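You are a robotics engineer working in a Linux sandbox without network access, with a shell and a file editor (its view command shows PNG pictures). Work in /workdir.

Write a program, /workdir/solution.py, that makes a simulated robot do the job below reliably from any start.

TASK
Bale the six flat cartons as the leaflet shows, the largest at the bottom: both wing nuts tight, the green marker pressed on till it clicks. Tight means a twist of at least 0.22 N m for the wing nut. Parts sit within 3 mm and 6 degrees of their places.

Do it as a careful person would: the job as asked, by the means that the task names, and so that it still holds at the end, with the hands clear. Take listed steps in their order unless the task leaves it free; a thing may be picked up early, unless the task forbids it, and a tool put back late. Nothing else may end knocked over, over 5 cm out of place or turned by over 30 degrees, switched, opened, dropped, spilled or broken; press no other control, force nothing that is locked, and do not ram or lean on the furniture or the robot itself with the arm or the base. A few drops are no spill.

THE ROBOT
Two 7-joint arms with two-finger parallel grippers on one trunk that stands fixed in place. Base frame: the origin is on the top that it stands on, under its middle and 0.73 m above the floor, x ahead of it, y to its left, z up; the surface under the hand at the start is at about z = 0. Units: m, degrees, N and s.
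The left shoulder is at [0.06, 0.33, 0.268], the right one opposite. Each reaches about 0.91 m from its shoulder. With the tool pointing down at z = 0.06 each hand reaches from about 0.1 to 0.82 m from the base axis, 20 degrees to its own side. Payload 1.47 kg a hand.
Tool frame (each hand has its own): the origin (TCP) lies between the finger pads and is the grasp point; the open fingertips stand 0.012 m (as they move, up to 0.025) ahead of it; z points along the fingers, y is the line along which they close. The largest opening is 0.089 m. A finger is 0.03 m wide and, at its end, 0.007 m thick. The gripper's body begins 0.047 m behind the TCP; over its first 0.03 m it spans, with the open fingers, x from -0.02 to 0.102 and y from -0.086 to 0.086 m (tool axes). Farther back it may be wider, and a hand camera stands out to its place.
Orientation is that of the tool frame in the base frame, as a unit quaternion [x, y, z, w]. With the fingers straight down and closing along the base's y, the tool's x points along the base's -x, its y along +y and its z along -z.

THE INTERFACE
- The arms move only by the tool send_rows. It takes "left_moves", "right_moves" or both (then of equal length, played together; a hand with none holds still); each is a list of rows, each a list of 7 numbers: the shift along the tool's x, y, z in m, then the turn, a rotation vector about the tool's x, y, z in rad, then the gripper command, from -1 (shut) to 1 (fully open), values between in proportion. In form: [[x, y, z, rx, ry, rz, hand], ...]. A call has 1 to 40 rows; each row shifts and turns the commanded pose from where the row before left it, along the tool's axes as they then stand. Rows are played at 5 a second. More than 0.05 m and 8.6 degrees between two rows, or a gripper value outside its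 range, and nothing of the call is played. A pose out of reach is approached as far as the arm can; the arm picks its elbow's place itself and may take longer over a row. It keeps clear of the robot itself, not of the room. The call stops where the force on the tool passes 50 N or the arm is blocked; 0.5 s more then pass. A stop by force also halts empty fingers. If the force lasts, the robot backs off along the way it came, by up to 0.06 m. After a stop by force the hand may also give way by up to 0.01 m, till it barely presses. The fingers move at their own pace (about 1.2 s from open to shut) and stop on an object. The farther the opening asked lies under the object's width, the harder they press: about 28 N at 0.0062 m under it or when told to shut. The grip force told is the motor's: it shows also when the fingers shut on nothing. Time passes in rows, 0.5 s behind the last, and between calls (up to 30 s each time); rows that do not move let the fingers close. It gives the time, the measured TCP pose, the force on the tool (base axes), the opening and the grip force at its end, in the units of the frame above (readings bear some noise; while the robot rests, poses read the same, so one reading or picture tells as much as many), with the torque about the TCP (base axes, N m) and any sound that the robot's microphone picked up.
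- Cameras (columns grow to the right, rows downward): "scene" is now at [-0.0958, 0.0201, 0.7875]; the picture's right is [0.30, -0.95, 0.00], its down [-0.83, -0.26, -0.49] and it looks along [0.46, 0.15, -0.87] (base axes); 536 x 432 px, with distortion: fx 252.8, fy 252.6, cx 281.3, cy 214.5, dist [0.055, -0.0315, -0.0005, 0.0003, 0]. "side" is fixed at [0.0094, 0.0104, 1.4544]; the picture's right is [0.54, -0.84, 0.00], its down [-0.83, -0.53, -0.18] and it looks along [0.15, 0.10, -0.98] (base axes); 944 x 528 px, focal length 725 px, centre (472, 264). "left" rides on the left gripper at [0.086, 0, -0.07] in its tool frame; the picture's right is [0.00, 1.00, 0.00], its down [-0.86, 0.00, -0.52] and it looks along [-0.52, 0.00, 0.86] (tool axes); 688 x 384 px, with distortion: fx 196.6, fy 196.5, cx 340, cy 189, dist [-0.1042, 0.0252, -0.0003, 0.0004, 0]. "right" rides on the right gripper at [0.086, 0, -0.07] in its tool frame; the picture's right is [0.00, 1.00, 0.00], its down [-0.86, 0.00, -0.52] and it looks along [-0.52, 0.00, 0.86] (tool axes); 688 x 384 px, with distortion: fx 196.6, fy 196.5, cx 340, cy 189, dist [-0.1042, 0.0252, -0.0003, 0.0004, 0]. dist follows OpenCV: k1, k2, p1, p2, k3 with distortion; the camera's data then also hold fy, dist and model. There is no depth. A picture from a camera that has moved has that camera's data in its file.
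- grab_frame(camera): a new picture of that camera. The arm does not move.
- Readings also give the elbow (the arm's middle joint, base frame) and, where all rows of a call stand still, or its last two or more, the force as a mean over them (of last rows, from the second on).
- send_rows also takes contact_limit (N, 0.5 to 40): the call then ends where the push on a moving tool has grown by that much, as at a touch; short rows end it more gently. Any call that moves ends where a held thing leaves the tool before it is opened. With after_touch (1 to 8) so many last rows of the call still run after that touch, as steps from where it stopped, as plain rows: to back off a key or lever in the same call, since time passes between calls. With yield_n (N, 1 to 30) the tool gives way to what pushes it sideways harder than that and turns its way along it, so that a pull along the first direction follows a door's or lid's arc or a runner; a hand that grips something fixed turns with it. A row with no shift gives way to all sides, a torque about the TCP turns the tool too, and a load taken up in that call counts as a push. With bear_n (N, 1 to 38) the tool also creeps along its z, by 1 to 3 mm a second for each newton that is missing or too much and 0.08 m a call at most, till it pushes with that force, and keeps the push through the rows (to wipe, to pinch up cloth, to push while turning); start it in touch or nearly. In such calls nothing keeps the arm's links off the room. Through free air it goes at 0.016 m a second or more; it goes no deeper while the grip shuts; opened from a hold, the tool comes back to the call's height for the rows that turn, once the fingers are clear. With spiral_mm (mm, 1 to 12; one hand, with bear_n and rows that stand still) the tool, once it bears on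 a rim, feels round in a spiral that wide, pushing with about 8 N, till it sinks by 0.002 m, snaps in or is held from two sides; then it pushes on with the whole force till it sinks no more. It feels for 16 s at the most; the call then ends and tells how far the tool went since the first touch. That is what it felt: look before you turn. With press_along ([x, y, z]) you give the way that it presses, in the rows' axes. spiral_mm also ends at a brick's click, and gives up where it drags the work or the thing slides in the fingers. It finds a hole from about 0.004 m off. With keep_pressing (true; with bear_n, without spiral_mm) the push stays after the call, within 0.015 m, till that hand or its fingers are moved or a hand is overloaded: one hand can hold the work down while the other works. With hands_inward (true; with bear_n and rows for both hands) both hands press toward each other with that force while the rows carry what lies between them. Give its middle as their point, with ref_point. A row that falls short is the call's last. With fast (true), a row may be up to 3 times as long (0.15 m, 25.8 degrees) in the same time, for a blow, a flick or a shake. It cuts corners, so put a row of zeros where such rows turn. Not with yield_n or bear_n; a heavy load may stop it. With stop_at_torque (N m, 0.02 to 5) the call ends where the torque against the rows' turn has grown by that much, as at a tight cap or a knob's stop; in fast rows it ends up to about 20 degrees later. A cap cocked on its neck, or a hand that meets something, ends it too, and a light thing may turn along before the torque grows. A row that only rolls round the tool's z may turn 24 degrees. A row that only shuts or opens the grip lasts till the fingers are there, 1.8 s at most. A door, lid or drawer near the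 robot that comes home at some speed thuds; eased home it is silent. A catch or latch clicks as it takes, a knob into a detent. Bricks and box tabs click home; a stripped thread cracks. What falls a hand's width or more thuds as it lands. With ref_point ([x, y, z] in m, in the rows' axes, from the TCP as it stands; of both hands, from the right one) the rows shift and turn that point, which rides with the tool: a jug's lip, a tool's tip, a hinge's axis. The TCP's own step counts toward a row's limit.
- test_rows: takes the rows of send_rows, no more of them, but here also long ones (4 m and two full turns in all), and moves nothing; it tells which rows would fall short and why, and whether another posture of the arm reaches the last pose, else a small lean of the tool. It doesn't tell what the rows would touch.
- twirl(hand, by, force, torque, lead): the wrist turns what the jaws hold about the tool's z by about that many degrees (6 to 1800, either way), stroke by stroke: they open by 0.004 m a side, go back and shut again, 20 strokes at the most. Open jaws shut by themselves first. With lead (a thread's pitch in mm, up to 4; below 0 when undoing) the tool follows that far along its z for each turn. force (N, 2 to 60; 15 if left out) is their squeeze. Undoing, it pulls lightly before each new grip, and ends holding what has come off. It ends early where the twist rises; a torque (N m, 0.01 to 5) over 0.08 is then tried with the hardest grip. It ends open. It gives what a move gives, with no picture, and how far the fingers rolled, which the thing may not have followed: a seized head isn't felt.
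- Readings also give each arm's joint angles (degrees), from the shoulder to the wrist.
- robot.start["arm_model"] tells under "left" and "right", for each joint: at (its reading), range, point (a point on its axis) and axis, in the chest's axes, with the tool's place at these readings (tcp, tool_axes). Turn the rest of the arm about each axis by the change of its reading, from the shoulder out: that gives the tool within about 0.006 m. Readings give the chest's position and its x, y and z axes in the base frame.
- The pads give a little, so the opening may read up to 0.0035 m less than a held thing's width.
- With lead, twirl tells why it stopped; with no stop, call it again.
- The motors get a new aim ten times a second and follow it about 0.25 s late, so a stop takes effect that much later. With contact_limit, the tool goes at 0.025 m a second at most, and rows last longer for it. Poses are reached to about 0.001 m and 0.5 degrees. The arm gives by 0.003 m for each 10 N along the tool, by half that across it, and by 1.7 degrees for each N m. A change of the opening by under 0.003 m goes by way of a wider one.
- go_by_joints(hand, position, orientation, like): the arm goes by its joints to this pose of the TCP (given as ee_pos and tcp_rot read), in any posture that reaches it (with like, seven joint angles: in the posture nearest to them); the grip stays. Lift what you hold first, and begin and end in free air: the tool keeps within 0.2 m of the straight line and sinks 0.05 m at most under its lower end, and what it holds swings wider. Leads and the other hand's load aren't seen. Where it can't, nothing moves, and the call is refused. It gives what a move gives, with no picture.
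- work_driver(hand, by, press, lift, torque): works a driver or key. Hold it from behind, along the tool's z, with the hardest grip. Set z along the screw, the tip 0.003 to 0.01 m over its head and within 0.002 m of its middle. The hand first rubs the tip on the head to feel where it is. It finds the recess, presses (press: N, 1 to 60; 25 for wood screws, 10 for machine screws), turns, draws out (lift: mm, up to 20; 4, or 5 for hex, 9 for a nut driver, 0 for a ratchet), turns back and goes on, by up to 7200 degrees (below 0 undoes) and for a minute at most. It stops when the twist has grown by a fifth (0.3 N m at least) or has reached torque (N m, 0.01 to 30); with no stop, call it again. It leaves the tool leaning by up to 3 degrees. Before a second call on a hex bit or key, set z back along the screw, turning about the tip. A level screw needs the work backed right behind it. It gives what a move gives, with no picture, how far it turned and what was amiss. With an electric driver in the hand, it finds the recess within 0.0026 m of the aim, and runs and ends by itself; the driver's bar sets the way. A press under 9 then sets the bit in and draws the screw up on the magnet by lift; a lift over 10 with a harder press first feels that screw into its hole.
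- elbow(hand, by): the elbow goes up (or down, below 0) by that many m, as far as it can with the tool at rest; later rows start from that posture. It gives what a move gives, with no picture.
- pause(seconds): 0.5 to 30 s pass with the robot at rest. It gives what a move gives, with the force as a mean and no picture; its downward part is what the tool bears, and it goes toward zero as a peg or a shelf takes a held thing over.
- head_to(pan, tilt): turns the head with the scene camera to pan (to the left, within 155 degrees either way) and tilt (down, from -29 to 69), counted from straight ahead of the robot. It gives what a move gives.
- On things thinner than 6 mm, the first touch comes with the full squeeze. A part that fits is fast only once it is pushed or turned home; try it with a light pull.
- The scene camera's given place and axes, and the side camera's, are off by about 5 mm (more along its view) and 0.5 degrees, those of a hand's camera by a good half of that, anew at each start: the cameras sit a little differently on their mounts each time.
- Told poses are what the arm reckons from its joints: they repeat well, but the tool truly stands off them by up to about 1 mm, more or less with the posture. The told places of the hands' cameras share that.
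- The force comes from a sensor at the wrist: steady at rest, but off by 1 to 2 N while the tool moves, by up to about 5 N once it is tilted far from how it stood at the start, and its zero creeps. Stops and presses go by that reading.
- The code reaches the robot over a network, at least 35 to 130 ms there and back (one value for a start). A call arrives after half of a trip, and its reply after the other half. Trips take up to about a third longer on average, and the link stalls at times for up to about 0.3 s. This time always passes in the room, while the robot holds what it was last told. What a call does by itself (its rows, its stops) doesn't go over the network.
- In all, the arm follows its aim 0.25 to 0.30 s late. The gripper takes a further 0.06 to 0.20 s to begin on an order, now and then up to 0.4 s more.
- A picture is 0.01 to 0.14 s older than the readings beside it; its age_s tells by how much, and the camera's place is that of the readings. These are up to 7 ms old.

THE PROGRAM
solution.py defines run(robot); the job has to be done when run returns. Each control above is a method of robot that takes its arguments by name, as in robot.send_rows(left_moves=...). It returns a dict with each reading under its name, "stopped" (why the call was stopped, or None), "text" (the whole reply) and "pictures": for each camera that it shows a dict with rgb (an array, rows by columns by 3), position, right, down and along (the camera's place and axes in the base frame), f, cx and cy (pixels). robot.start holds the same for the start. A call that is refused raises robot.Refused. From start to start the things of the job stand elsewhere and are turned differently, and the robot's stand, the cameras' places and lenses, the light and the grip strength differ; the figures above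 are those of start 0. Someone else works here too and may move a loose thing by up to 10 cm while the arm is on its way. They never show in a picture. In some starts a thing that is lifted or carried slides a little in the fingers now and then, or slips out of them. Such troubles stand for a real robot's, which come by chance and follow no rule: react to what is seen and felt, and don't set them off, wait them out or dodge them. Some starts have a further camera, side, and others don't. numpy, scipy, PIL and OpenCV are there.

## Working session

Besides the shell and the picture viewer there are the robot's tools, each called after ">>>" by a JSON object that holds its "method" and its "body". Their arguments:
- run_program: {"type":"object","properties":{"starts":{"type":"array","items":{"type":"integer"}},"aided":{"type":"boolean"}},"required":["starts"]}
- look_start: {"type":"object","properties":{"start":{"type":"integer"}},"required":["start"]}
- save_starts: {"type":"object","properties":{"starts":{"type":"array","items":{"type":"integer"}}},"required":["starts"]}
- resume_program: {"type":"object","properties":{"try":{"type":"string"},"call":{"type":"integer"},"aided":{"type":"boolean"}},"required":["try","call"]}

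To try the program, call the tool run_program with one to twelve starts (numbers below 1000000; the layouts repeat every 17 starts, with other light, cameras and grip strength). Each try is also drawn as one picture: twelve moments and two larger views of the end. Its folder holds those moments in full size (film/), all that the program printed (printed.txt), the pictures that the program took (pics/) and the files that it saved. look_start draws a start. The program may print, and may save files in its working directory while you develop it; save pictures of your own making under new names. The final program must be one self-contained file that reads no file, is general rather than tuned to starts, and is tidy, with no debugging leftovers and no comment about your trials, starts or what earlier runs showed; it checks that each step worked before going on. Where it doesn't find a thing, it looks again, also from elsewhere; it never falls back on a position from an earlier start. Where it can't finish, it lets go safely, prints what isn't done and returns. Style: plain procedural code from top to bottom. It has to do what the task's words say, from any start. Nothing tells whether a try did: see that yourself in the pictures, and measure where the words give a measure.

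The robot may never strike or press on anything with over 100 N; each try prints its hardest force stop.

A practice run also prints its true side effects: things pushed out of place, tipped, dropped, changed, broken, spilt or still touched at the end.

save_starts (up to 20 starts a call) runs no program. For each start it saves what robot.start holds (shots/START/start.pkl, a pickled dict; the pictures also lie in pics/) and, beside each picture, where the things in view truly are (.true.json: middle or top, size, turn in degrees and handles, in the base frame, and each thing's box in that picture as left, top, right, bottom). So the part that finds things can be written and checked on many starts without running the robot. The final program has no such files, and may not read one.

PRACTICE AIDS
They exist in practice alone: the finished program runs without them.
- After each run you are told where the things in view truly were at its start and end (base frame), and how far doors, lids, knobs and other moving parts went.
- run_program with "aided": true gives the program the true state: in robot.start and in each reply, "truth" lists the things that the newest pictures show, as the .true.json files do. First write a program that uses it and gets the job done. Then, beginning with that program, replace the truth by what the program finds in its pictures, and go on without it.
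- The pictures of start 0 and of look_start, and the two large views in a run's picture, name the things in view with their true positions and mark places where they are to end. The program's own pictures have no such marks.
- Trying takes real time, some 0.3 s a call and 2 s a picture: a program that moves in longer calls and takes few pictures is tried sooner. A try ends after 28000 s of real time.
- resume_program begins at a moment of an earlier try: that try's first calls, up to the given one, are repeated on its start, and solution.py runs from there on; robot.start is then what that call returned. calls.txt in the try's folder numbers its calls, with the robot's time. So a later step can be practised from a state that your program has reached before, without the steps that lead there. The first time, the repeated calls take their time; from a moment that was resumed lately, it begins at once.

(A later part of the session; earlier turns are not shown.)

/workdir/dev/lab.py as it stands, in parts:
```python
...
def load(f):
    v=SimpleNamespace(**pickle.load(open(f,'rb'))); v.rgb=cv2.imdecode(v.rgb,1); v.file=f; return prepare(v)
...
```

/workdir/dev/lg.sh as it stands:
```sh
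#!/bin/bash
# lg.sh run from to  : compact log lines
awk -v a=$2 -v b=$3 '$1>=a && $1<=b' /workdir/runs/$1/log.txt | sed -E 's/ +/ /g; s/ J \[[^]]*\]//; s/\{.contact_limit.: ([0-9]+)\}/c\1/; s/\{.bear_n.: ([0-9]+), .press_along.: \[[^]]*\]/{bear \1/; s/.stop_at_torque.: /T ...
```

```bash
cd /workdir && grep -E "off_centre|truth \(|board|square_carton|push_edge|lay_carton" runs/040_start49/log.txt | grep -v "truth held" | cut -c1-230 | sed -n 1,140p
```

```text
  70   123.7    board [ 0.3143  0.3002 -0.0567] offsets {'right': array([-0.0002,  0.0009,  0.0002]), 'left': array([ 0.0002, -0.0009,  0.0001])} leaflets [array([ 0.6188,  0.277 , -1.3   ]), array([ 0.6113, -0.4831, -0.6   ])] ([
  75   154.4          truth ([0.269, 0.039, 0.043], 90.0, 0) score 0.34 err [-2.2 -1.  -0. ]
  89   172.1        truth ([0.214, 0.36, 0.043], 30.0, 0) score 0.45 err [-0.6 -0.9 -0. ]
  93   176.9          truth ([0.269, -0.009, 0.043], 90.0, 0) score 0.42 err [-2.7  0.  -0. ]
 112   198.5        truth ([0.213, 0.24, 0.043], 30.0, 0) score 0.44 err [-0.5 -0.4 -0. ]
 119   216.9          truth ([0.221, -0.009, 0.043], 90.0, 0) score 0.38 err [-0.8  1.3 -0. ]
 136   241.3        truth ([0.416, 0.36, 0.043], -121.0, 0) score 0.41 err [ 0.9  1.1 -0. ]
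 140   249.6          truth ([0.221, 0.039, 0.043], 90.0, 0) score 0.44 err [ 0.3 -0.7 -0. ]
 157   276.8        truth ([0.416, 0.24, 0.043], -44.0, 0) score 0.41 err [-0.2  0.4  0. ]
 157   276.8    > lay_carton large 0.02
 161   282.0          truth ([0.315, 0.672, 0.098], 0.0, 92) score 0.25 err [-0.4 -3.3 -1.3]
 172   306.2    > square_carton large 0.02
 176   310.8      look 33 square_carton_large
 176   310.8      > off_centre large 0.02
 176   310.8        truth ([0.312, 0.301, 0.024], -90.0, 0) [-3.  1.]
 176   310.8      < off_centre [-0.0028 -0.0008  0.0006]
 176   310.8      > push_edge large 0.02 [-1. -0.] 0.0 -0.0
 187   327.3      look 34 square_carton_large
 187   327.3      > off_centre large 0.02
 187   327.3        truth ([0.314, 0.301, 0.024], -90.0, 0) [-1.  1.]
 187   327.3      < off_centre [-0.0001 -0.0001  0.0005]
 187   327.3    > lay_carton large 0.0269
 192   333.1          truth ([0.315, 0.604, 0.098], 0.0, 92) score 0.33 err [-0.9 -1.8 -0.3]
 203   356.7    > square_carton large 0.0269
 207   361.5      look 36 square_carton_large
 207   361.5      > off_centre large 0.0269
 207   361.5        truth ([0.311, 0.305, 0.031], -90.0, 0) [-4.  5.]
 207   361.5      < off_centre [-0.0038  0.0029  0.0035]
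 207   361.5      > push_edge large 0.0269 [-1. -0.] 0.0 -0.0
 214   372.2      > push_edge large 0.0269 [0. 1.] 0.045 0.0
 220   381.3      > push_edge large 0.0269 [0. 1.] -0.045 0.0
 230   401.1      look 37 square_carton_large
 230   401.1      > off_centre large 0.0269
 230   401.1        truth ([0.313, 0.3, 0.031], -90.0, 0) [-2.  0.]
 230   401.1      < off_centre [-0.001  -0.0011 -0.0004]
 230   401.1    > lay_carton medium 0.0338
 235   407.2          truth ([0.315, 0.642, 0.086], 0.0, 90) score 0.38 err [23.9  0.1 -0.2]
 239   410.6          truth ([0.315, 0.642, 0.086], 0.0, 90) score 0.32 err [-15.4   0.1   0.1]
 243   413.9          truth ([0.315, 0.642, 0.086], 0.0, 90) score 0.35 err [-0.9  0.  -0.1]
 247   417.3          truth ([0.315, 0.642, 0.086], 0.0, 90) score 0.40 err [-0.6  0.   0. ]
 258   441.1    > square_carton medium 0.0338
 262   445.9      look 42 square_carton_medium
 262   445.9      > off_centre medium 0.0338
 262   445.9        truth ([0.313, 0.299, 0.038], -90.0, 0) [-2. -1.]
 262   445.9      < off_centre [-0.0016 -0.0003 -0.0004]
 262   445.9      > push_edge medium 0.0338 [-1. -0.] 0.0 -0.0
 273   462.2      look 43 square_carton_medium
 273   462.2      > off_centre medium 0.0338
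 273   462.2        truth ([0.315, 0.3, 0.038], -90.0, 0) [0. 0.]
 273   462.2      < off_centre [ 0.0004 -0.0001 -0.0003]
 273   462.2    > lay_carton medium 0.0407
 278   468.2          truth ([0.315, 0.54, 0.086], 0.0, 90) score 0.39 err [-0.4  0.5 -0.2]
 289   491.9    > square_carton medium 0.0407
 293   496.4      look 45 square_carton_medium
 293   496.4      > off_centre medium 0.0407
 293   496.4        truth ([0.314, 0.301, 0.044], -90.0, 0) [-1.  1.]
 293   496.4      < off_centre [-0.0008  0.0009  0.001 ]
 293   496.4      > push_edge medium 0.0407 [0. 1.] 0.045 0.0
 300   505.8      > push_edge medium 0.0407 [0. 1.] -0.045 0.0
 310   525.5      look 46 square_carton_medium
 310   525.5      > off_centre medium 0.0407
 310   525.5        truth ([0.314, 0.3, 0.044], -90.0, 0) [-1.  0.]
 310   525.5      < off_centre [-0.0009  0.      0.    ]
 310   525.5    > lay_carton small 0.0476
 315   531.3          truth ([0.315, 0.574, 0.073], 0.0, 90) score 0.28 err [-0.9  1.5 -0.7]
 326   554.7    > square_carton small 0.0476
 330   559.3      look 48 square_carton_small
 330   559.3      > off_centre small 0.0476
 330   559.3        truth ([0.313, 0.298, 0.051], -90.0, 0) [-2. -2.]
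 330   559.3      < off_centre [-0.0005 -0.0013 -0.0019]
 330   559.3      > push_edge small 0.0476 [-0. -1.] 0.045 -0.0
 337   568.9      > push_edge small 0.0476 [-0. -1.] -0.045 -0.0
 351   602.0      look 49 square_carton_small
 351   602.0      > off_centre small 0.0476
 351   602.0        truth ([0.313, 0.301, 0.051], -89.0, 0) [-2.  1.]
 351   602.0      < off_centre [-0.0008  0.0013  0.0006]
 351   602.0    > lay_carton small 0.05450000000000001
 356   607.5          truth ([0.315, 0.506, 0.073], 0.0, 90) score 0.30 err [12.1  0.1  1. ]
 360   610.9          truth ([0.315, 0.506, 0.073], 0.0, 90) score 0.30 err [-2.  -0.3  1.2]
 364   614.3          truth ([0.315, 0.506, 0.073], 0.0, 90) score 0.29 err [2.7 0.2 1. ]
 375   637.0    > square_carton small 0.05450000000000001
 379   641.6      look 53 square_carton_small
 379   641.6      > off_centre small 0.05450000000000001
 379   641.6        truth ([0.314, 0.304, 0.058], -90.0, 0) [-1.  4.]
 379   641.6      < off_centre [0.0004 0.0038 0.0035]
 379   641.6      > push_edge small 0.05450000000000001 [0. 1.] 0.045 0.0
 386   650.8      > push_edge small 0.05450000000000001 [0. 1.] -0.045 0.0
 396   662.2      look 54 square_carton_small
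 396   662.2      > off_centre small 0.05450000000000001
 396   662.2        truth ([0.314, 0.299, 0.058], -90.0, 0) [-1. -1.]
 396   662.2      < off_centre [ 0.0003 -0.0011 -0.0005]
 401   667.4          truth ([0.297, 0.099, 0.014], -6.0, 0) score 0.45 err [ 0.5  0.3 -0.4]
 422   698.9          truth ([0.337, -0.036, 0.012], 66.0, 0) score 0.75 err [-1.  1.  0.]
 483   839.0          truth ([0.482, 0.063, 0.012], 91.0, 0) score 0.80 err [-0.2  1.3  0. ]
 617  1130.6          truth ([0.605, -0.004, 0.009], -135.0, 0) score 0.53 err [-0.5  0.5 -0. ]
```

View /workdir/runs/040_start49/film.png

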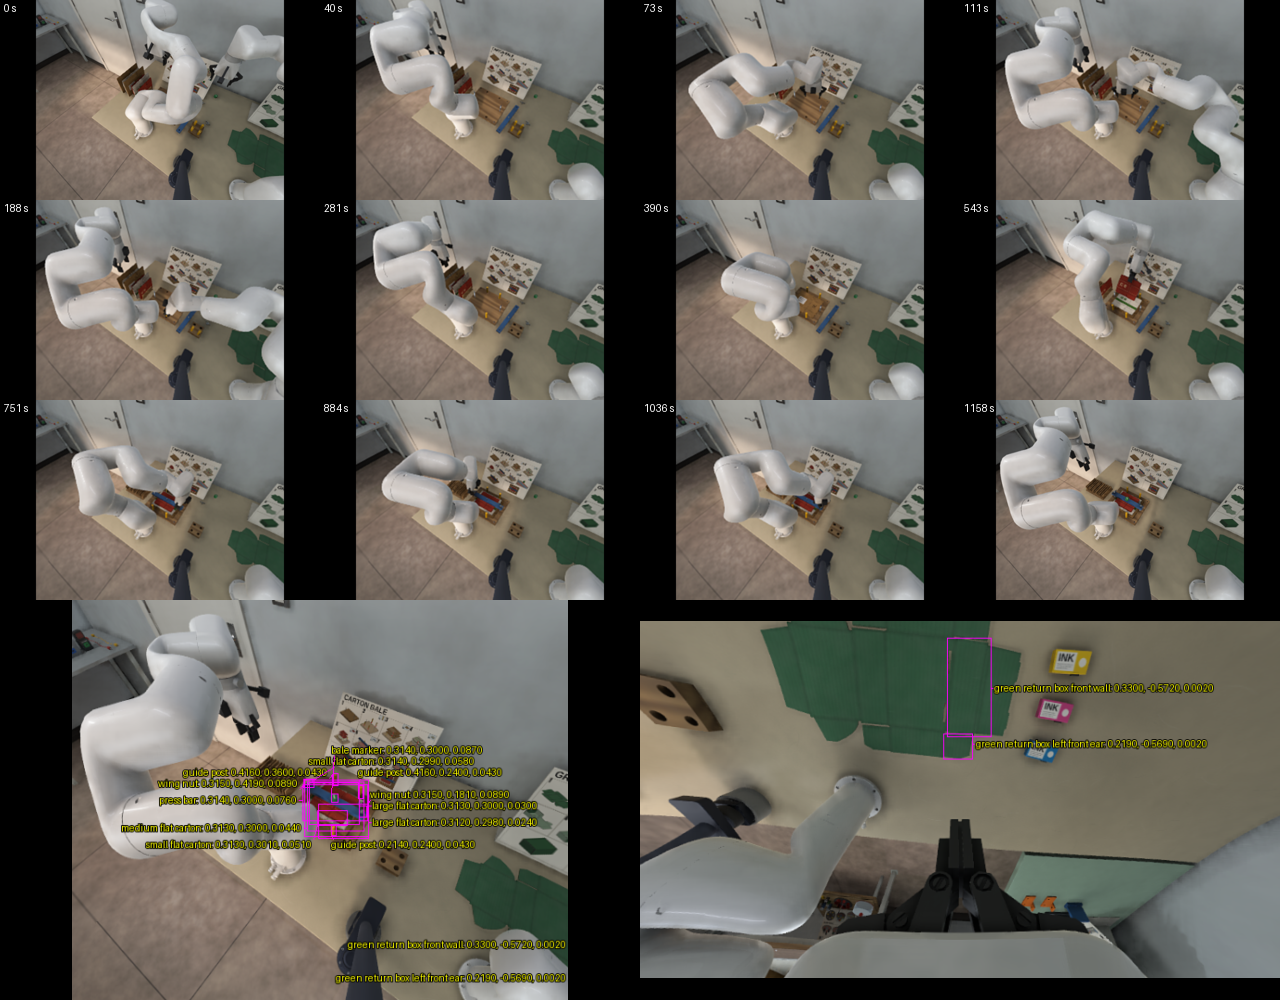

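```bash
cd /workdir && cat > dev/t16.py <<'EOF'
import sys,glob,pickle,numpy as np
for run in sys.argv[1:]:
    print('==',run)
    last=None
    for f in sorted(glob.glob(f'runs/{run}/v/*.pkl')):
        d=pickle.load(open(f,'rb'))
        if d['board'] is None: continue
        B=np.array([0.265 if d['board'][0]<0.29 else 0.315, round(d['board'][1]*20)/20])
        ts=[t for t in d['truth'] if 'flat carton' in t['name'] and np.linalg.norm(np.array(t['centre'][:2])-B)<0.1 and t['centre'][2]<0.07]
        ts.sort(key=lambda t:t['centre'][2])
        s=' '.join('%d:(%+d,%+d,%+d)'%(round((t['centre'][2]-0.0235)/0.0068),*np.round((np.array(t['centre'][:2])-B)*1000),(t['yaw']+180)%180-90) for t in ts)
        if ts and ('square' in f or s!=last): print(d['call'],f.split('/')[-1][:22].ljust(22),s)
        if ts: last=s
EOF
python dev/t16.py 040_start49 040_start54 033_start29 033_start37 030_start4 | cut -c1-170
```

```text
== 040_start49
176 033_square_carton_larg 0:(-3,+1,+0)
187 034_square_carton_larg 0:(-1,+1,+0)
207 036_square_carton_larg 0:(-4,-2,+0) 1:(-4,+5,+0)
230 037_square_carton_larg 0:(-3,-2,+0) 1:(-2,+0,+0)
262 042_square_carton_medi 0:(-3,-2,+0) 1:(-2,+0,+0) 2:(-2,-1,+0)
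273 043_square_carton_medi 0:(-3,-2,+0) 1:(-2,+0,+0) 2:(+0,+0,+0)
293 045_square_carton_medi 0:(-3,-2,+0) 1:(-2,+0,+0) 2:(+0,+0,+0) 3:(-1,+1,+0)
310 046_square_carton_medi 0:(-3,-2,+0) 1:(-2,+0,+0) 2:(+0,+0,+0) 3:(-1,+0,+0)
330 048_square_carton_smal 0:(-3,-2,+0) 1:(-2,+0,+0) 2:(+0,+0,+0) 3:(-1,+0,+0) 4:(-2,-2,+0)
351 049_square_carton_smal 0:(-3,-2,+0) 1:(-2,+0,+0) 2:(+0,+0,+0) 3:(-1,+0,+0) 4:(-2,+1,+1)
379 053_square_carton_smal 0:(-3,-2,+0) 1:(-2,+0,+0) 2:(-1,+0,+0) 3:(-2,+0,+0) 4:(-3,+1,+0) 5:(-1,+4,+0)
396 054_square_carton_smal 0:(-3,-2,+0) 1:(-2,+0,+0) 2:(-1,+0,+0) 3:(-2,+0,+0) 4:(-3,+1,+0) 5:(-1,-1,+0)
417 057_set_bar_.pkl       0:(-3,-2,+0) 1:(-2,+0,+0) 2:(+0,+0,+0) 3:(-2,+0,+0) 4:(-2,+1,+1) 5:(-1,-1,+0)
== 040_start54
175 033_square_carton_larg 0:(-3,+1,+0)
200 034_square_carton_larg 0:(+0,+1,+0)
221 036_square_carton_larg 0:(-1,+1,+0) 1:(-4,+2,+0)
244 037_square_carton_larg 0:(-1,+1,+0) 1:(-1,+1,+0)
266 039_square_carton_medi 0:(-1,+1,+0) 1:(-1,+1,+0) 2:(-2,+3,+0)
295 040_square_carton_medi 0:(-1,+1,+0) 1:(-1,+1,+0) 2:(+1,+0,+0)
323 044_square_carton_medi 0:(-1,+1,+0) 1:(-1,+1,+0) 2:(+0,+1,+0) 3:(-3,+2,+0)
346 045_square_carton_medi 0:(-1,+1,+0) 1:(-1,+1,+0) 2:(+0,+0,+0) 3:(+0,-1,+0)
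368 047_square_carton_smal 0:(-1,+1,+0) 1:(-1,+1,+0) 2:(-1,+0,+0) 3:(+0,-1,+0) 4:(-1,+1,+0)
388 049_square_carton_smal 0:(-1,+1,+0) 1:(-1,+1,+0) 2:(-1,+0,+0) 3:(+0,-1,+0) 4:(-1,+1,+0) 5:(-1,+2,+0)
405 050_square_carton_smal 0:(-1,+1,+0) 1:(-1,+1,+0) 2:(-1,+0,+0) 3:(+0,-1,+0) 4:(-1,+1,+0) 5:(+1,-6,+2)
428 051_square_carton_smal 0:(-1,+1,+0) 1:(-1,+1,+0) 2:(-1,+0,+0) 3:(+0,-1,+0) 4:(-1,+1,+0) 5:(+0,+4,+2)
451 052_square_carton_smal 0:(-1,+1,+0) 1:(-1,+1,+0) 2:(-1,+0,+0) 3:(+0,-1,+0) 4:(-1,+1,+0) 5:(-1,-2,+0)
473 055_set_bar_.pkl       0:(-1,+1,+0) 1:(-1,+1,+0) 2:(+0,+0,+0) 3:(+0,-1,+0) 4:(+0,+1,+0) 5:(+0,-2,+0)
670 062_take_marker.pkl    0:(-1,+1,+0) 1:(-1,+1,+0) 2:(-1,+0,+0) 3:(+0,-1,+0) 4:(+0,+1,+0) 5:(+0,-2,+0)
== 033_start29
174 033_square_carton_larg 0:(-3,+0,+0)
186 034_square_carton_larg 0:(+1,+0,+0)
197 035_square_carton_larg 0:(-2,+0,+0)
223 038_square_carton_larg 0:(-2,+0,+0) 1:(-4,+2,+0)
250 039_square_carton_larg 0:(-2,+0,+0) 1:(+1,+0,+0)
271 041_square_carton_medi 0:(-2,+0,+0) 1:(+0,+0,+0) 2:(+0,+2,+0)
291 042_square_carton_medi 0:(-2,+0,+0) 1:(+0,+0,+0) 2:(+0,+0,+0)
312 044_square_carton_medi 0:(-2,+0,+0) 1:(+0,+0,+0) 2:(+0,-1,+0) 3:(+0,+3,+0)
332 045_square_carton_medi 0:(-2,+0,+0) 1:(+0,+0,+0) 2:(+0,-1,+0) 3:(+0,+0,+0)
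353 047_square_carton_smal 0:(-2,+0,+0) 1:(+0,+0,+0) 2:(+0,-1,+0) 3:(-1,-1,+0) 4:(+0,+4,+0)
380 048_square_carton_smal 0:(-2,+0,+0) 1:(+0,+0,+0) 2:(+0,-1,+0) 3:(-1,-1,+0) 4:(-1,+0,+0)
400 050_square_carton_smal 0:(-2,+0,+0) 1:(+0,+0,+0) 2:(-1,-1,+0) 3:(-1,-1,+0) 4:(-1,+0,+0) 5:(+1,+3,+0)
425 051_square_carton_smal 0:(-2,+0,+0) 1:(+0,+0,+0) 2:(-1,-1,+0) 3:(-1,-1,+0) 4:(-1,+0,+0) 5:(+0,+0,+0)
449 055_take_nut.pkl       0:(-2,+0,+0) 1:(+0,+0,+0) 2:(-1,+0,+0) 3:(-1,+0,+0) 4:(-1,+1,+0) 5:(+0,+1,+0)
638 061_take_marker.pkl    0:(-2,+0,+0) 1:(+0,+0,+0) 2:(-1,+0,+0) 3:(-1,+0,+0) 4:(-2,+1,+0) 5:(+0,+1,+0)
== 033_start37
178 034_square_carton_larg 0:(-4,+0,+0)
206 035_square_carton_larg 0:(+1,+0,+0)
226 037_square_carton_larg 0:(+0,+1,+0) 1:(-3,+1,+0)
237 038_square_carton_larg 0:(+0,+1,+0) 1:(+0,+2,+0)
265 041_square_carton_medi 0:(+0,+1,+0) 1:(+0,+2,+0) 2:(-4,+1,+0)
277 042_square_carton_medi 0:(+0,+1,+0) 1:(+0,+2,+0) 2:(+1,+1,+0)
298 044_square_carton_medi 0:(+0,+1,+0) 1:(+0,+2,+0) 2:(+1,+1,+0)
== 030_start4
177 033_square_carton_larg 0:(-3,-1,+0)
201 034_square_carton_larg 0:(-1,+0,+0)
221 036_square_carton_larg 0:(-1,+0,+0) 1:(-3,+0,+0)
233 037_square_carton_larg 0:(-1,+0,+0) 1:(-1,+0,+0)
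264 041_square_carton_medi 0:(-1,+0,+0) 1:(-1,+0,+0) 2:(-6,-1,+0)
288 042_square_carton_medi 0:(-1,+0,+0) 1:(-1,+0,+0) 2:(-1,+0,+0)
308 044_square_carton_medi 0:(-1,+0,+0) 1:(-1,+0,+0) 2:(-2,+0,+0) 3:(-5,+0,+0)
320 045_square_carton_medi 0:(-1,+0,+0) 1:(-1,+0,+0) 2:(-1,+0,+0) 3:(-1,+1,+0)
341 047_square_carton_smal 0:(-1,+0,+0) 1:(-1,+0,+0) 2:(-2,+0,+0) 3:(-1,+1,+0) 4:(-7,+3,+0)
365 048_square_carton_smal 0:(-1,+0,+0) 1:(-1,+0,+0) 2:(-2,+0,+0) 3:(-1,+0,+0) 4:(-1,+0,+0)
385 050_square_carton_smal 0:(-1,+0,+0) 1:(-1,+0,+0) 2:(-2,+0,+0) 3:(-1,+0,+0) 4:(-3,-1,+0) 5:(-5,+3,+0)
409 051_square_carton_smal 0:(-1,+0,+0) 1:(-1,+0,+0) 2:(-2,+0,+0) 3:(-1,+0,+0) 4:(-3,-1,+0) 5:(-1,+0,+0)
430 054_take_nut.pkl       0:(-1,+0,+0) 1:(-1,+0,+0) 2:(-2,+0,+0) 3:(-1,+0,+0) 4:(-2,+0,+0) 5:(-1,+0,+0)
```

```bash
cd /workdir && dev/lg.sh 040_start49 187 207 200; echo; dev/lg.sh 040_start49 157 176 200 | grep -E "^ *[0-9]+ +[0-9.]+ +\. "; echo;  dev/lg.sh 030_start4 365 385 200 | grep -E "^ *[0-9]+ +[0-9.]+ +\. "
```

```text
 187 327.3 look 34 square_carton_large
 187 327.3 > off_centre large 0.02
 187 327.3 truth ([0.314, 0.301, 0.024], -90.0, 0) [-1. 1.]
 187 327.3 < off_centre [-0.0001 -0.0001 0.0005]
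 187 327.3 > lay_carton large 0.0269
 187 327.3 > take large
 188 327.3 . l 1 [0.3076, 0.2955, 0.2102] a [-180, 0, 0] w 0.0244 F [-0.1, 0.4, -0.4] Mz 0.0 
 190 329.3 . l 10 [0.3134, 0.6013, 0.2561] a [-179, 0, 0] w 0.0244 F [0.1, 0.1, -0.3] Mz 0.0 
 190 332.0 chose left [ 0.3136 0.6007 0.187 180.5 0. 0. ] 0.024 room 0.2278 strain 0.53
 192 333.1 look 35 take_large
 192 333.1 > locate large [0.3136 0.6007 0.5 ]
 192 333.1 truth ([0.315, 0.604, 0.098], 0.0, 92) score 0.33 err [-0.9 -1.8 -0.3]
 192 333.1 < locate [ 0.3141 0.6022 -0.3 ]
 193 333.1 . l 1 [0.3144, 0.6019, 0.2317] a [180, 0, 0] w 0.0244 F [0.1, 0.5, -0.4] Mz 0.0 
 194 334.7 . l 12 c5 [0.3148, 0.6024, 0.1871] a [180, 0, 0] w 0.0244 F [0.1, 0.1, -0.2] Mz 0.01 
 195 337.7 . l 1 [0.3145, 0.6024, 0.1871] a [180, 0, 0] w 0.0072 F [0.3, 2.3, -0.1] Mz 0.05 
 195 339.1 < take ('left', np.float64(0.18697513242729122))
 196 339.1 . l 3 [0.3141, 0.6016, 0.2474] a [180, 0, 0] w 0.0068 F [0.3, 0.4, -0.8] Mz 0.0 
 197 340.3 . l 19 [0.3613, 0.3003, 0.2759] a [90, 40, 0] w 0.0068 F [0.3, 0.8, -0.3] Mz 0.08 
 198 344.8 . l 3 [0.364, 0.2998, 0.1926] a [90, 40, 0] w 0.0068 F [0.2, 0.5, -0.9] Mz 0.05 
 199 346.0 . l 9 c4 [0.3486, 0.2994, 0.1748] a [90, 40, 0] w 0.0072 F [0.4, 0.8, 0.8] Mz 0.05 row 8 (left hand): TOUCH by as much as w 
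 200 348.3 . l 1 [0.3486, 0.2997, 0.1746] a [90, 40, 0] w 0.012 F [0.4, 0.6, -0.4] Mz 0.06 
 201 349.9 . l 16 [0.3624, 0.3014, 0.0632] a [90, 27, 0] w 0.0848 F [0.7, 0.9, -0.3] Mz 0.05 
 202 353.7 . l 7 [0.3785, 0.3013, 0.0953] a [90, 27, 0] w 0.0848 F [-0.1, 0.3, -0.3] Mz 0.01 
 203 355.7 . l 2 [0.3785, 0.3007, 0.1495] a [90, 26, 0] w 0.0848 F [0.0, 0.4, -0.2] Mz 0.02 
 203 356.7 > square_carton large 0.0269
 205 356.7 . l 14 [0.3074, 0.2959, 0.2103] a [180, 0, 0] w 0.0888 F [0.3, 0.3, -0.3] Mz 0.0 
 205 360.4 chose left [ 0.3076 0.2956 0.21 179.9433 0. 0. ] 0.0888 room 0.1426 strain 0.78
 207 361.5 look 36 square_carton_large
 207 361.5 > off_centre large 0.0269
 207 361.5 truth ([0.311, 0.305, 0.031], -90.0, 0) [-4. 5.]
 207 361.5 < off_centre [-0.0038 0.0029 0.0035]
 207 361.5 > push_edge large 0.0269 [-1. -0.] 0.0 -0.0

 159 276.8 . l 14 [0.3135, 0.6668, 0.2577] a [180, 0, 0] w 0.0237 F [-0.1, 0.2, -0.5] Mz 0.0 
 162 282.0 . l 1 [0.3152, 0.6683, 0.2312] a [179, 0, 0] w 0.0237 F [0.2, 0.2, -0.5] Mz 0.0 
 163 283.6 . l 12 c5 [0.3154, 0.6689, 0.1873] a [179, 0, 0] w 0.0237 F [0.4, 0.4, -0.2] Mz 0.0 
 164 286.7 . l 1 [0.3148, 0.6698, 0.1873] a [179, -1, 0] w 0.0075 F [1.4, 2.9, -0.3] Mz 0.32 
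 165 288.1 . l 4 [0.3147, 0.6688, 0.2471] a [179, 0, 0] w 0.0068 F [0.2, 0.2, -1.2] Mz -0.01 
 166 289.5 . l 22 [0.3615, 0.3002, 0.2704] a [90, 40, 0] w 0.0068 F [0.3, 0.4, -0.3] Mz 0.04 
 167 294.6 . l 3 [0.3645, 0.3002, 0.1863] a [90, 40, 0] w 0.0068 F [0.1, 0.6, -0.4] Mz 0.06 
 168 295.8 . l 9 c4 [0.3421, 0.2996, 0.1602] a [90, 40, 0] w 0.0068 F [0.1, 0.4, -0.7] Mz 0.04 
 169 298.2 . l 1 [0.3421, 0.2999, 0.1601] a [90, 40, 0] w 0.012 F [0.4, 0.3, -0.5] Mz 0.04 
 170 299.2 . l 16 [0.3622, 0.3003, 0.0569] a [90, 27, 0] w 0.0852 F [0.8, 0.1, -0.6] Mz 0.02 
 171 303.2 . l 7 [0.3778, 0.3, 0.0879] a [90, 27, 0] w 0.0848 F [0.0, 0.2, -0.6] Mz 0.01 
 172 305.2 . l 2 [0.3779, 0.3006, 0.1497] a [90, 27, 0] w 0.0848 F [-0.2, 0.6, -0.6] Mz 0.03 
 174 306.2 . l 14 [0.3079, 0.2954, 0.2105] a [180, 0, 0] w 0.0888 F [0.1, 0.1, -0.6] Mz -0.01 

 366 694.9 . r 24 [0.2407, -0.5699, 0.3301] a [67, 0, 0] w 0.0885 F [-0.1, -0.2, -0.1] Mz -0.02 
 367 701.3 . l 1 [0.24, 0.5696, 0.33] a [-87, 0, 0] w 0.0237 F [0.5, -0.2, 0.0] Mz 0.01 
 369 703.1 . l 15 [0.3141, 0.3571, 0.2066] a [-180, 0, 0] w 0.0237 F [0.7, -0.3, 0.4] Mz 0.01 
 372 708.0 . l 1 [0.3171, 0.3554, 0.1821] a [-179, 0, 0] w 0.0237 F [0.6, -0.1, -0.1] Mz 0.01 
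 373 709.7 . l 12 c5 [0.3171, 0.3553, 0.1373] a [-179, 0, 0] w 0.0237 F [0.7, -0.3, 0.0] Mz 0.02 
 374 712.7 . l 1 [0.3171, 0.3554, 0.1372] a [-179, 0, 0] w 0.0069 F [0.5, -0.4, 0.2] Mz 0.01 
 375 714.1 . l 4 [0.3174, 0.355, 0.1977] a [-179, 0, 0] w 0.0069 F [0.4, -0.2, -0.3] Mz 0.0 
 376 715.6 . l 16 [0.3613, 0.1497, 0.2656] a [90, 40, 0] w 0.0069 F [0.8, -0.5, 0.1] Mz -0.09 
 377 719.5 . l 2 [0.3499, 0.15, 0.216] a [90, 40, 0] w 0.0069 F [0.3, -0.4, 0.3] Mz -0.07 
 378 720.5 . l 16 c4 [0.3421, 0.151, 0.1592] a [90, 40, 0] w 0.0072 F [0.3, -0.5, 0.9] Mz -0.09 row 16 (left hand): TOUCH by as much as 
 379 724.6 . l 16 [0.3442, 0.1497, 0.0883] a [90, 27, 0] w 0.0849 F [0.2, -0.7, 0.2] Mz -0.06 
 380 728.4 . l 7 [0.3597, 0.1497, 0.1198] a [90, 27, 0] w 0.0849 F [0.3, -0.5, 0.0] Mz -0.05 
 381 730.5 . l 1 [0.3597, 0.1496, 0.15] a [90, 27, 0] w 0.0849 F [0.3, -0.1, 0.6] Mz -0.03 
 383 731.3 . l 14 [0.2741, 0.15, 0.2102] a [-180, 0, 0] w 0.0888 F [0.4, 0.0, -0.2] Mz 0.01 
```

```bash
cd /workdir && dev/lg.sh 040_start54 388 452 190 | grep -v "chose\|look"
```

```text
 388 699.6 > off_centre small 0.05450000000000001
 388 699.6 truth ([0.264, 0.152, 0.058], -90.0, 0) [-1. 2.]
 388 699.6 < off_centre [0.0003 0.001 0.0015]
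 388 699.6 > push_edge small 0.05450000000000001 [0. 1.] 0.045 0.0
 389 699.6 . l 1 [0.2295, 0.1458, 0.2099] a [180, 0, 0] w 0.0 F [0.1, 0.0, -0.4] Mz 0.01 
 391 701.8 . l 8 [0.3102, 0.2568, 0.097] a [180, 0, 0] w 0.0 F [0.4, 0.0, -0.5] Mz 0.02 
 392 704.2 . l 5 c3 [0.3103, 0.2569, 0.0807] a [180, 0, 0] w 0.0 F [0.1, 0.0, -0.2] Mz 0.01 
 393 705.8 . l 5 c5 [0.3104, 0.237, 0.0807] a [-180, 0, 0] w 0.0 F [0.2, 0.3, -0.4] Mz 0.02 
 394 707.4 . l 1 [0.3101, 0.2407, 0.0808] a [-180, 0, 0] w 0.0 F [0.2, -0.3, -0.5] Mz 0.01 
 395 708.2 . l 1 [0.3103, 0.2404, 0.1113] a [-180, 0, 0] w 0.0 F [0.3, -0.4, -0.4] Mz 0.01 
 395 709.0 > push_edge small 0.05450000000000001 [0. 1.] -0.045 0.0
 397 709.0 . l 8 [0.2197, 0.2511, 0.0973] a [-180, -20, 0] w 0.0 F [0.7, -0.2, -0.5] Mz 0.06 
 398 711.5 . l 4 c3 [0.22, 0.2502, 0.0815] a [180, -20, 0] w 0.0 F [0.5, -0.4, -0.2] Mz 0.05 
 399 713.0 . l 6 c5 [0.2207, 0.2296, 0.0813] a [180, -20, 0] w 0.0 F [0.1, 0.0, -0.3] Mz 0.02 
 400 714.8 . l 1 [0.2207, 0.2341, 0.0811] a [180, -20, 0] w 0.0 F [0.7, 0.0, -0.5] Mz 0.06 
 401 715.6 . l 1 [0.2202, 0.2334, 0.1124] a [180, -20, 0] w 0.0 F [0.7, -0.3, -0.2] Mz 0.04 
 403 716.4 . l 6 [0.2296, 0.1464, 0.2096] a [-180, 0, 0] w 0.089 F [-0.2, -0.2, -0.5] Mz 0.01 
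 405 720.6 > off_centre small 0.05450000000000001
 405 720.6 truth ([0.266, 0.144, 0.058], -88.0, 0) [ 1. -6.]
 405 720.6 < off_centre [ 0.0015 -0.0036 -0.0045]
 405 720.6 > push_edge small 0.05450000000000001 [1. 0.] 0.0 0.0
 406 720.6 . l 1 [0.2296, 0.1465, 0.2093] a [-180, 0, 0] w 0.0 F [0.1, 0.0, -0.1] Mz 0.01 
 408 722.8 . l 14 [0.357, 0.1511, 0.0973] a [90, 0, 0] w 0.0 F [0.4, -0.3, -0.2] Mz 0.03 
 409 726.4 . l 5 c3 [0.3567, 0.1508, 0.0813] a [90, 0, 0] w 0.0 F [0.3, -0.1, -0.3] Mz 0.02 
 410 728.0 . l 5 c5 [0.3369, 0.151, 0.0809] a [90, 0, 0] w 0.0 F [0.1, 0.0, -0.3] Mz 0.01 
 411 729.6 . l 1 [0.3411, 0.1506, 0.0808] a [90, 0, 0] w 0.0 F [0.0, -0.3, -0.4] Mz 0.02 
 412 730.4 . l 1 [0.3408, 0.1506, 0.1105] a [90, 0, 0] w 0.0 F [0.4, -0.1, -0.8] Mz 0.01 
 412 731.2 > push_edge small 0.05450000000000001 [-0. -1.] 0.045 0.0018
 414 731.2 . l 14 [0.31, 0.046, 0.0976] a [-180, 0, 0] w 0.0 F [0.4, 0.0, -0.1] Mz 0.02 
 415 734.8 . l 5 c3 [0.3098, 0.0463, 0.0806] a [180, 0, 0] w 0.0 F [0.5, 0.0, 0.1] Mz 0.02 
 416 736.5 . l 5 c5 [0.3098, 0.0658, 0.081] a [-180, 0, 0] w 0.0 F [0.4, 0.0, -0.6] Mz 0.01 
 417 738.1 . l 1 [0.31, 0.0623, 0.0808] a [180, 0, 0] w 0.0 F [0.6, -0.1, -0.3] Mz 0.01 
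 418 738.9 . l 1 [0.3101, 0.0623, 0.1115] a [180, 0, 0] w 0.0 F [0.7, 0.0, -0.5] Mz 0.02 
 418 739.7 > push_edge small 0.05450000000000001 [-0. -1.] -0.045 0.0018
 420 739.7 . l 8 [0.2196, 0.0457, 0.0962] a [-180, 0, 0] w 0.0 F [0.5, 0.2, -0.1] Mz 0.02 
 421 742.3 . l 4 c3 [0.2201, 0.0459, 0.0807] a [-180, 0, 0] w 0.0 F [0.5, 0.2, -0.2] Mz 0.02 
 422 743.7 . l 5 c5 [0.2206, 0.066, 0.0806] a [-180, 0, 0] w 0.0 F [0.2, -0.4, -0.4] Mz 0.02 
 423 745.3 . l 1 [0.2207, 0.0615, 0.0806] a [180, 0, 0] w 0.0 F [0.3, 0.2, -0.3] Mz 0.02 
 424 746.1 . l 1 [0.2198, 0.0615, 0.1109] a [180, 0, 0] w 0.0 F [0.3, -0.1, -0.5] Mz 0.02 
 426 746.9 . l 6 [0.2292, 0.1462, 0.2102] a [180, 0, 0] w 0.089 F [0.4, -0.3, -0.6] Mz 0.01 
 428 751.4 > off_centre small 0.05450000000000001
 428 751.4 truth ([0.265, 0.154, 0.058], -88.0, 0) [-0. 4.]
 428 751.4 < off_centre [0.0015 0.0041 0.0029]
 428 751.4 > push_edge small 0.05450000000000001 [1. 0.] 0.0 0.0009000000000000007
 429 751.4 . l 1 [0.2292, 0.146, 0.2102] a [180, 0, 0] w 0.0 F [0.4, -0.3, -0.1] Mz 0.01 
 431 753.5 . l 14 [0.356, 0.15, 0.0969] a [90, 0, 0] w 0.0 F [0.2, 0.2, -0.1] Mz 0.01 
 432 757.1 . l 5 c3 [0.356, 0.1504, 0.0812] a [90, 0, 0] w 0.0 F [0.1, 0.0, -0.3] Mz 0.02 
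 433 758.7 . l 6 c5 [0.3362, 0.1502, 0.081] a [90, 0, 0] w 0.0 F [0.3, -0.1, -0.2] Mz 0.02 
 434 760.5 . l 1 [0.34, 0.1503, 0.0808] a [90, 0, 0] w 0.0 F [0.2, -0.4, -0.2] Mz 0.02 
 435 761.3 . l 1 [0.3394, 0.1505, 0.111] a [90, 0, 0] w 0.0 F [0.6, -0.1, -0.4] Mz 0.02 
 435 762.2 > push_edge small 0.05450000000000001 [0. 1.] 0.045 0.0
 437 762.2 . l 14 [0.3096, 0.257, 0.097] a [-180, 0, 0] w 0.0 F [0.2, -0.3, -0.5] Mz 0.02 
 438 765.7 . l 5 c3 [0.3102, 0.2569, 0.0809] a [180, 0, 0] w 0.0 F [0.6, -0.1, 0.1] Mz 0.02 
 439 767.4 . l 5 c5 [0.3108, 0.2367, 0.081] a [180, 0, 0] w 0.0 F [0.4, 0.2, -0.2] Mz 0.01 
 440 769.0 . l 1 [0.3107, 0.241, 0.081] a [180, 0, 0] w 0.0 F [0.4, -0.2, 0.0] Mz 0.02 
 441 769.8 . l 1 [0.3107, 0.2409, 0.1107] a [180, 0, 0] w 0.0 F [0.3, 0.1, 0.0] Mz 0.01 
 441 770.6 > push_edge small 0.05450000000000001 [0. 1.] -0.045 0.0
 443 770.6 . l 8 [0.2199, 0.2502, 0.0984] a [-180, -20, 0] w 0.0 F [0.4, -0.6, -0.3] Mz 0.05 
 444 773.0 . l 5 c3 [0.2197, 0.2502, 0.081] a [-180, -20, 0] w 0.0 F [0.4, -0.5, -0.5] Mz 0.04 
 445 774.6 . l 6 c5 [0.22, 0.2301, 0.0821] a [180, -20, 0] w 0.0 F [0.6, 0.0, -0.4] Mz 0.06 
 446 776.4 . l 1 [0.2198, 0.2341, 0.0818] a [180, -20, 0] w 0.0 F [0.6, -0.3, -0.5] Mz 0.04 
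 447 777.2 . l 1 [0.2192, 0.2341, 0.1118] a [180, -20, 0] w 0.0 F [0.6, -0.4, -0.7] Mz 0.05 
 449 778.1 . l 6 [0.2298, 0.1461, 0.2102] a [-180, 0, 0] w 0.0883 F [0.2, -0.4, -0.4] Mz 0.01 
 451 782.3 > off_centre small 0.05450000000000001
 451 782.3 truth ([0.264, 0.148, 0.058], -90.0, 0) [-1. -2.]
 451 782.3 < off_centre [-0.0003 -0.0018 -0.0018]
 451 782.3 > set_bar 
 451 782.3 > take bar
 452 782.3 . l 1 [0.2297, 0.1463, 0.2098] a [180, 0, 0] w 0.0403 F [0.3, -0.3, -0.5] Mz 0.01 
```

```bash
cd /workdir && for r in runs/02[5-9]* runs/03[0-3]* runs/040*; do if grep -q "lay_carton" $r/log.txt 2>/dev/null; then echo "== $r"; awk '/> lay_carton/{k=$5} /a \[90, 40, 0\]|a \[(89|91|-90|-89|-91), -?(39|40|41), -?[01]\]/ && /contact_limit/{print k, $0}' $r/log.txt | sed 's/  */ /g; s/J \[[^]]*\]//' | cut -c1-190; fi; done
```

```text
== runs/025_start11
== runs/025_start2
== runs/025_start6
== runs/029_start0
large 177 298.9 . l 16 {'contact_limit': 4} [0.3414, 0.1495, 0.1601] a [90, 40, 0] w 0.0067 F [0.1, -0.8, 0.1] Mz -0.08  
large 245 443.2 . l 16 {'contact_limit': 4} [0.3435, 0.1497, 0.1747] a [90, 40, 0] w 0.0067 F [0.8, -0.2, -1.2] Mz -0.1  row 16 (left hand): TOUCH by as much as 
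medium 278 507.2 . l 16 {'contact_limit': 4} [0.3463, 0.1494, 0.1558] a [90, 40, 0] w 0.0067 F [0.6, -0.6, 0.1] Mz -0.02  row 16 (left hand): TOUCH by as much as 
medium 321 588.7 . l 16 {'contact_limit': 4} [0.3473, 0.1493, 0.1648] a [90, 40, 0] w 0.0067 F [0.6, -0.6, -0.7] Mz -0.07  row 16 (left hand): TOUCH by as much as 
small 358 658.7 . l 15 {'contact_limit': 4} [0.3423, 0.1491, 0.1487] a [90, 40, 0] w 0.0067 F [0.8, -0.2, 0.3] Mz -0.01  
small 407 743.6 . l 16 {'contact_limit': 4} [0.3429, 0.1494, 0.1587] a [90, 40, 0] w 0.0067 F [0.2, -0.2, 0.2] Mz -0.03  row 16 (left hand): TOUCH by as much as 
== runs/029_start1
large 198 402.4 . l 16 {'contact_limit': 4} [0.3405, 0.0975, 0.1608] a [90, 40, 0] w 0.0067 F [0.1, 0.1, -0.3] Mz -0.01  
large 294 576.9 . l 15 {'contact_limit': 4} [0.3402, 0.0979, 0.1675] a [90, 40, 0] w 0.0067 F [0.8, 0.1, 1.1] Mz -0.01  
medium 400 775.5 . l 15 {'contact_limit': 4} [0.345, 0.0973, 0.1589] a [90, 40, 0] w 0.0067 F [0.1, 0.2, 0.5] Mz -0.01  row 15 (left hand): TOUCH by as much as 
medium 445 854.4 . l 16 {'contact_limit': 4} [0.3447, 0.0981, 0.1622] a [90, 40, 0] w 0.0067 F [0.3, -0.3, 0.2] Mz -0.04  
small 505 961.3 . l 16 {'contact_limit': 4} [0.3406, 0.098, 0.1496] a [90, 40, 0] w 0.0067 F [0.2, -0.2, 0.0] Mz -0.03  
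small 590 1097.7 . l 15 {'contact_limit': 4} [0.3406, 0.0977, 0.1571] a [90, 40, 0] w 0.0067 F [0.1, -0.3, 0.4] Mz -0.03  
== runs/030_start1
large 165 320.7 . l 16 {'contact_limit': 4} [0.3417, 0.0996, 0.1601] a [90, 40, 0] w 0.0067 F [0.4, 0.2, -0.4] Mz 0.01  
large 195 373.1 . l 16 {'contact_limit': 4} [0.3429, 0.0993, 0.168] a [90, 40, 0] w 0.0067 F [1.2, -0.8, 1.8] Mz -0.02  
medium 239 458.8 . l 15 {'contact_limit': 4} [0.3461, 0.0991, 0.1552] a [90, 40, 0] w 0.0067 F [0.5, 0.1, 0.1] Mz 0.0  
medium 285 549.9 . l 16 {'contact_limit': 4} [0.346, 0.0986, 0.1619] a [90, 40, 0] w 0.0067 F [0.5, 0.0, 0.1] Mz -0.01  
small 330 639.3 . l 16 {'contact_limit': 4} [0.3428, 0.0994, 0.1594] a [90, 40, 0] w 0.007 F [0.6, 0.3, 0.0] Mz 0.02  row 16 (left hand): TOUCH by as much as 
small 376 721.9 . l 15 {'contact_limit': 4} [0.3418, 0.0992, 0.16] a [90, 40, 0] w 0.007 F [0.4, 0.3, 0.9] Mz 0.0  row 15 (left hand): TOUCH by as much as 
== runs/030_start4
large 169 313.9 . l 15 {'contact_limit': 4} [0.3412, 0.1501, 0.1595] a [90, 40, 0] w 0.0069 F [0.1, -0.7, 0.9] Mz -0.12  
large 214 403.1 . l 16 {'contact_limit': 4} [0.341, 0.1495, 0.1664] a [90, 40, 0] w 0.0069 F [0.2, -0.1, 0.0] Mz -0.04  
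medium 257 480.9 . l 15 {'contact_limit': 4} [0.3443, 0.1506, 0.1546] a [90, 40, 0] w 0.0069 F [0.2, -0.3, -0.2] Mz -0.06  
medium 301 570.4 . l 16 {'contact_limit': 4} [0.3448, 0.1504, 0.1608] a [90, 40, 0] w 0.0069 F [0.5, 0.0, 0.6] Mz -0.03  
small 334 639.1 . l 15 {'contact_limit': 4} [0.3413, 0.1501, 0.1493] a [90, 40, 0] w 0.0069 F [0.4, -0.6, 0.7] Mz -0.11  
small 378 720.5 . l 16 {'contact_limit': 4} [0.3421, 0.151, 0.1592] a [90, 40, 0] w 0.0072 F [0.3, -0.5, 0.9] Mz -0.09  row 16 (left hand): TOUCH by as much as 
== runs/033_start29
large 166 295.6 . l 9 {'contact_limit': 4} [0.3433, 0.2004, 0.1602] a [90, 40, 0] w 0.0068 F [-0.2, 0.1, -0.3] Mz 0.02  
large 215 381.7 . l 9 {'contact_limit': 4} [0.3432, 0.2004, 0.1674] a [90, 40, 0] w 0.0068 F [-0.2, 0.1, -0.3] Mz 0.02  
medium 263 482.8 . l 9 {'contact_limit': 4} [0.3501, 0.2001, 0.1545] a [90, 40, 0] w 0.0068 F [-0.3, 0.1, 0.5] Mz 0.02  
medium 304 561.6 . l 9 {'contact_limit': 4} [0.3498, 0.1996, 0.1616] a [90, 40, 0] w 0.0068 F [-0.4, 0.2, 0.7] Mz -0.01  
small 345 639.6 . l 9 {'contact_limit': 4} [0.3465, 0.2004, 0.1497] a [90, 40, 0] w 0.0068 F [-0.5, 0.1, 0.5] Mz 0.01  row 9 (left hand): TOUCH by as much as w 
small 392 719.8 . l 9 {'contact_limit': 4} [0.3474, 0.2005, 0.1582] a [90, 40, 0] w 0.0068 F [-0.1, -0.2, 1.3] Mz 0.0  row 9 (left hand): TOUCH by as much as w 
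== runs/033_start37
large 170 353.6 . l 9 {'contact_limit': 4} [0.2914, 0.1505, 0.1602] a [90, 40, 0] w 0.0068 F [-0.4, -0.6, -0.3] Mz -0.07  
large 218 449.5 . l 9 {'contact_limit': 4} [0.2927, 0.1505, 0.1669] a [90, 40, 0] w 0.0068 F [-0.7, -0.5, -1.0] Mz -0.03  
medium 256 519.7 . l 9 {'contact_limit': 4} [0.2985, 0.1499, 0.1548] a [90, 40, 0] w 0.0068 F [-0.4, -0.7, -0.9] Mz -0.05  
medium 290 588.9 . l 9 {'contact_limit': 4} [0.2991, 0.1496, 0.1615] a [90, 40, 0] w 0.0068 F [-0.5, -0.5, -1.1] Mz -0.04  
== runs/040_start49
large 168 295.8 . l 9 {'contact_limit': 4} [0.3421, 0.2996, 0.1602] a [90, 40, 0] w 0.0068 F [0.1, 0.4, -0.7] Mz 0.04  
large 199 346.0 . l 9 {'contact_limit': 4} [0.3486, 0.2994, 0.1748] a [90, 40, 0] w 0.0072 F [0.4, 0.8, 0.8] Mz 0.05  row 8 (left hand): TOUCH by as much as w 
medium 254 430.4 . l 9 {'contact_limit': 4} [0.3484, 0.2998, 0.1551] a [90, 40, 0] w 0.0068 F [0.1, 0.6, -0.4] Mz 0.06  
medium 285 481.4 . l 9 {'contact_limit': 4} [0.3486, 0.3002, 0.1621] a [90, 40, 0] w 0.0068 F [-0.4, 0.9, -0.5] Mz 0.09  
small 322 544.4 . l 9 {'contact_limit': 4} [0.3446, 0.2999, 0.1492] a [90, 40, 0] w 0.0068 F [0.0, 0.5, -0.3] Mz 0.04  
small 371 626.7 . l 9 {'contact_limit': 4} [0.3469, 0.3, 0.1595] a [90, 40, 0] w 0.0068 F [-0.5, 0.3, 0.5] Mz 0.05  row 9 (left hand): TOUCH by as much as w 
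== runs/040_start54
large 167 298.6 . l 9 {'contact_limit': 4} [0.2931, 0.151, 0.1594] a [90, 40, 0] w 0.0067 F [-0.2, 0.0, 0.9] Mz -0.01  
large 213 383.0 . l 9 {'contact_limit': 4} [0.2937, 0.1504, 0.1671] a [90, 40, 0] w 0.0067 F [1.0, -0.5, 1.3] Mz 0.02  
medium 258 468.6 . l 9 {'contact_limit': 4} [0.2991, 0.1507, 0.1546] a [90, 40, 0] w 0.0067 F [0.1, -0.2, 0.0] Mz 0.01  
medium 315 571.4 . l 9 {'contact_limit': 4} [0.2994, 0.1501, 0.1611] a [90, 40, 0] w 0.0067 F [0.0, 0.1, 1.2] Mz -0.03  
small 360 651.1 . l 9 {'contact_limit': 4} [0.2969, 0.1506, 0.1508] a [90, 40, 0] w 0.0067 F [-0.4, -0.3, 0.6] Mz -0.01  row 9 (left hand): TOUCH by as much as w 
small 380 684.5 . l 9 {'contact_limit': 4} [0.2958, 0.1506, 0.1558] a [90, 40, 0] w 0.0067 F [-0.1, -0.4, -0.1] Mz 0.0  
```

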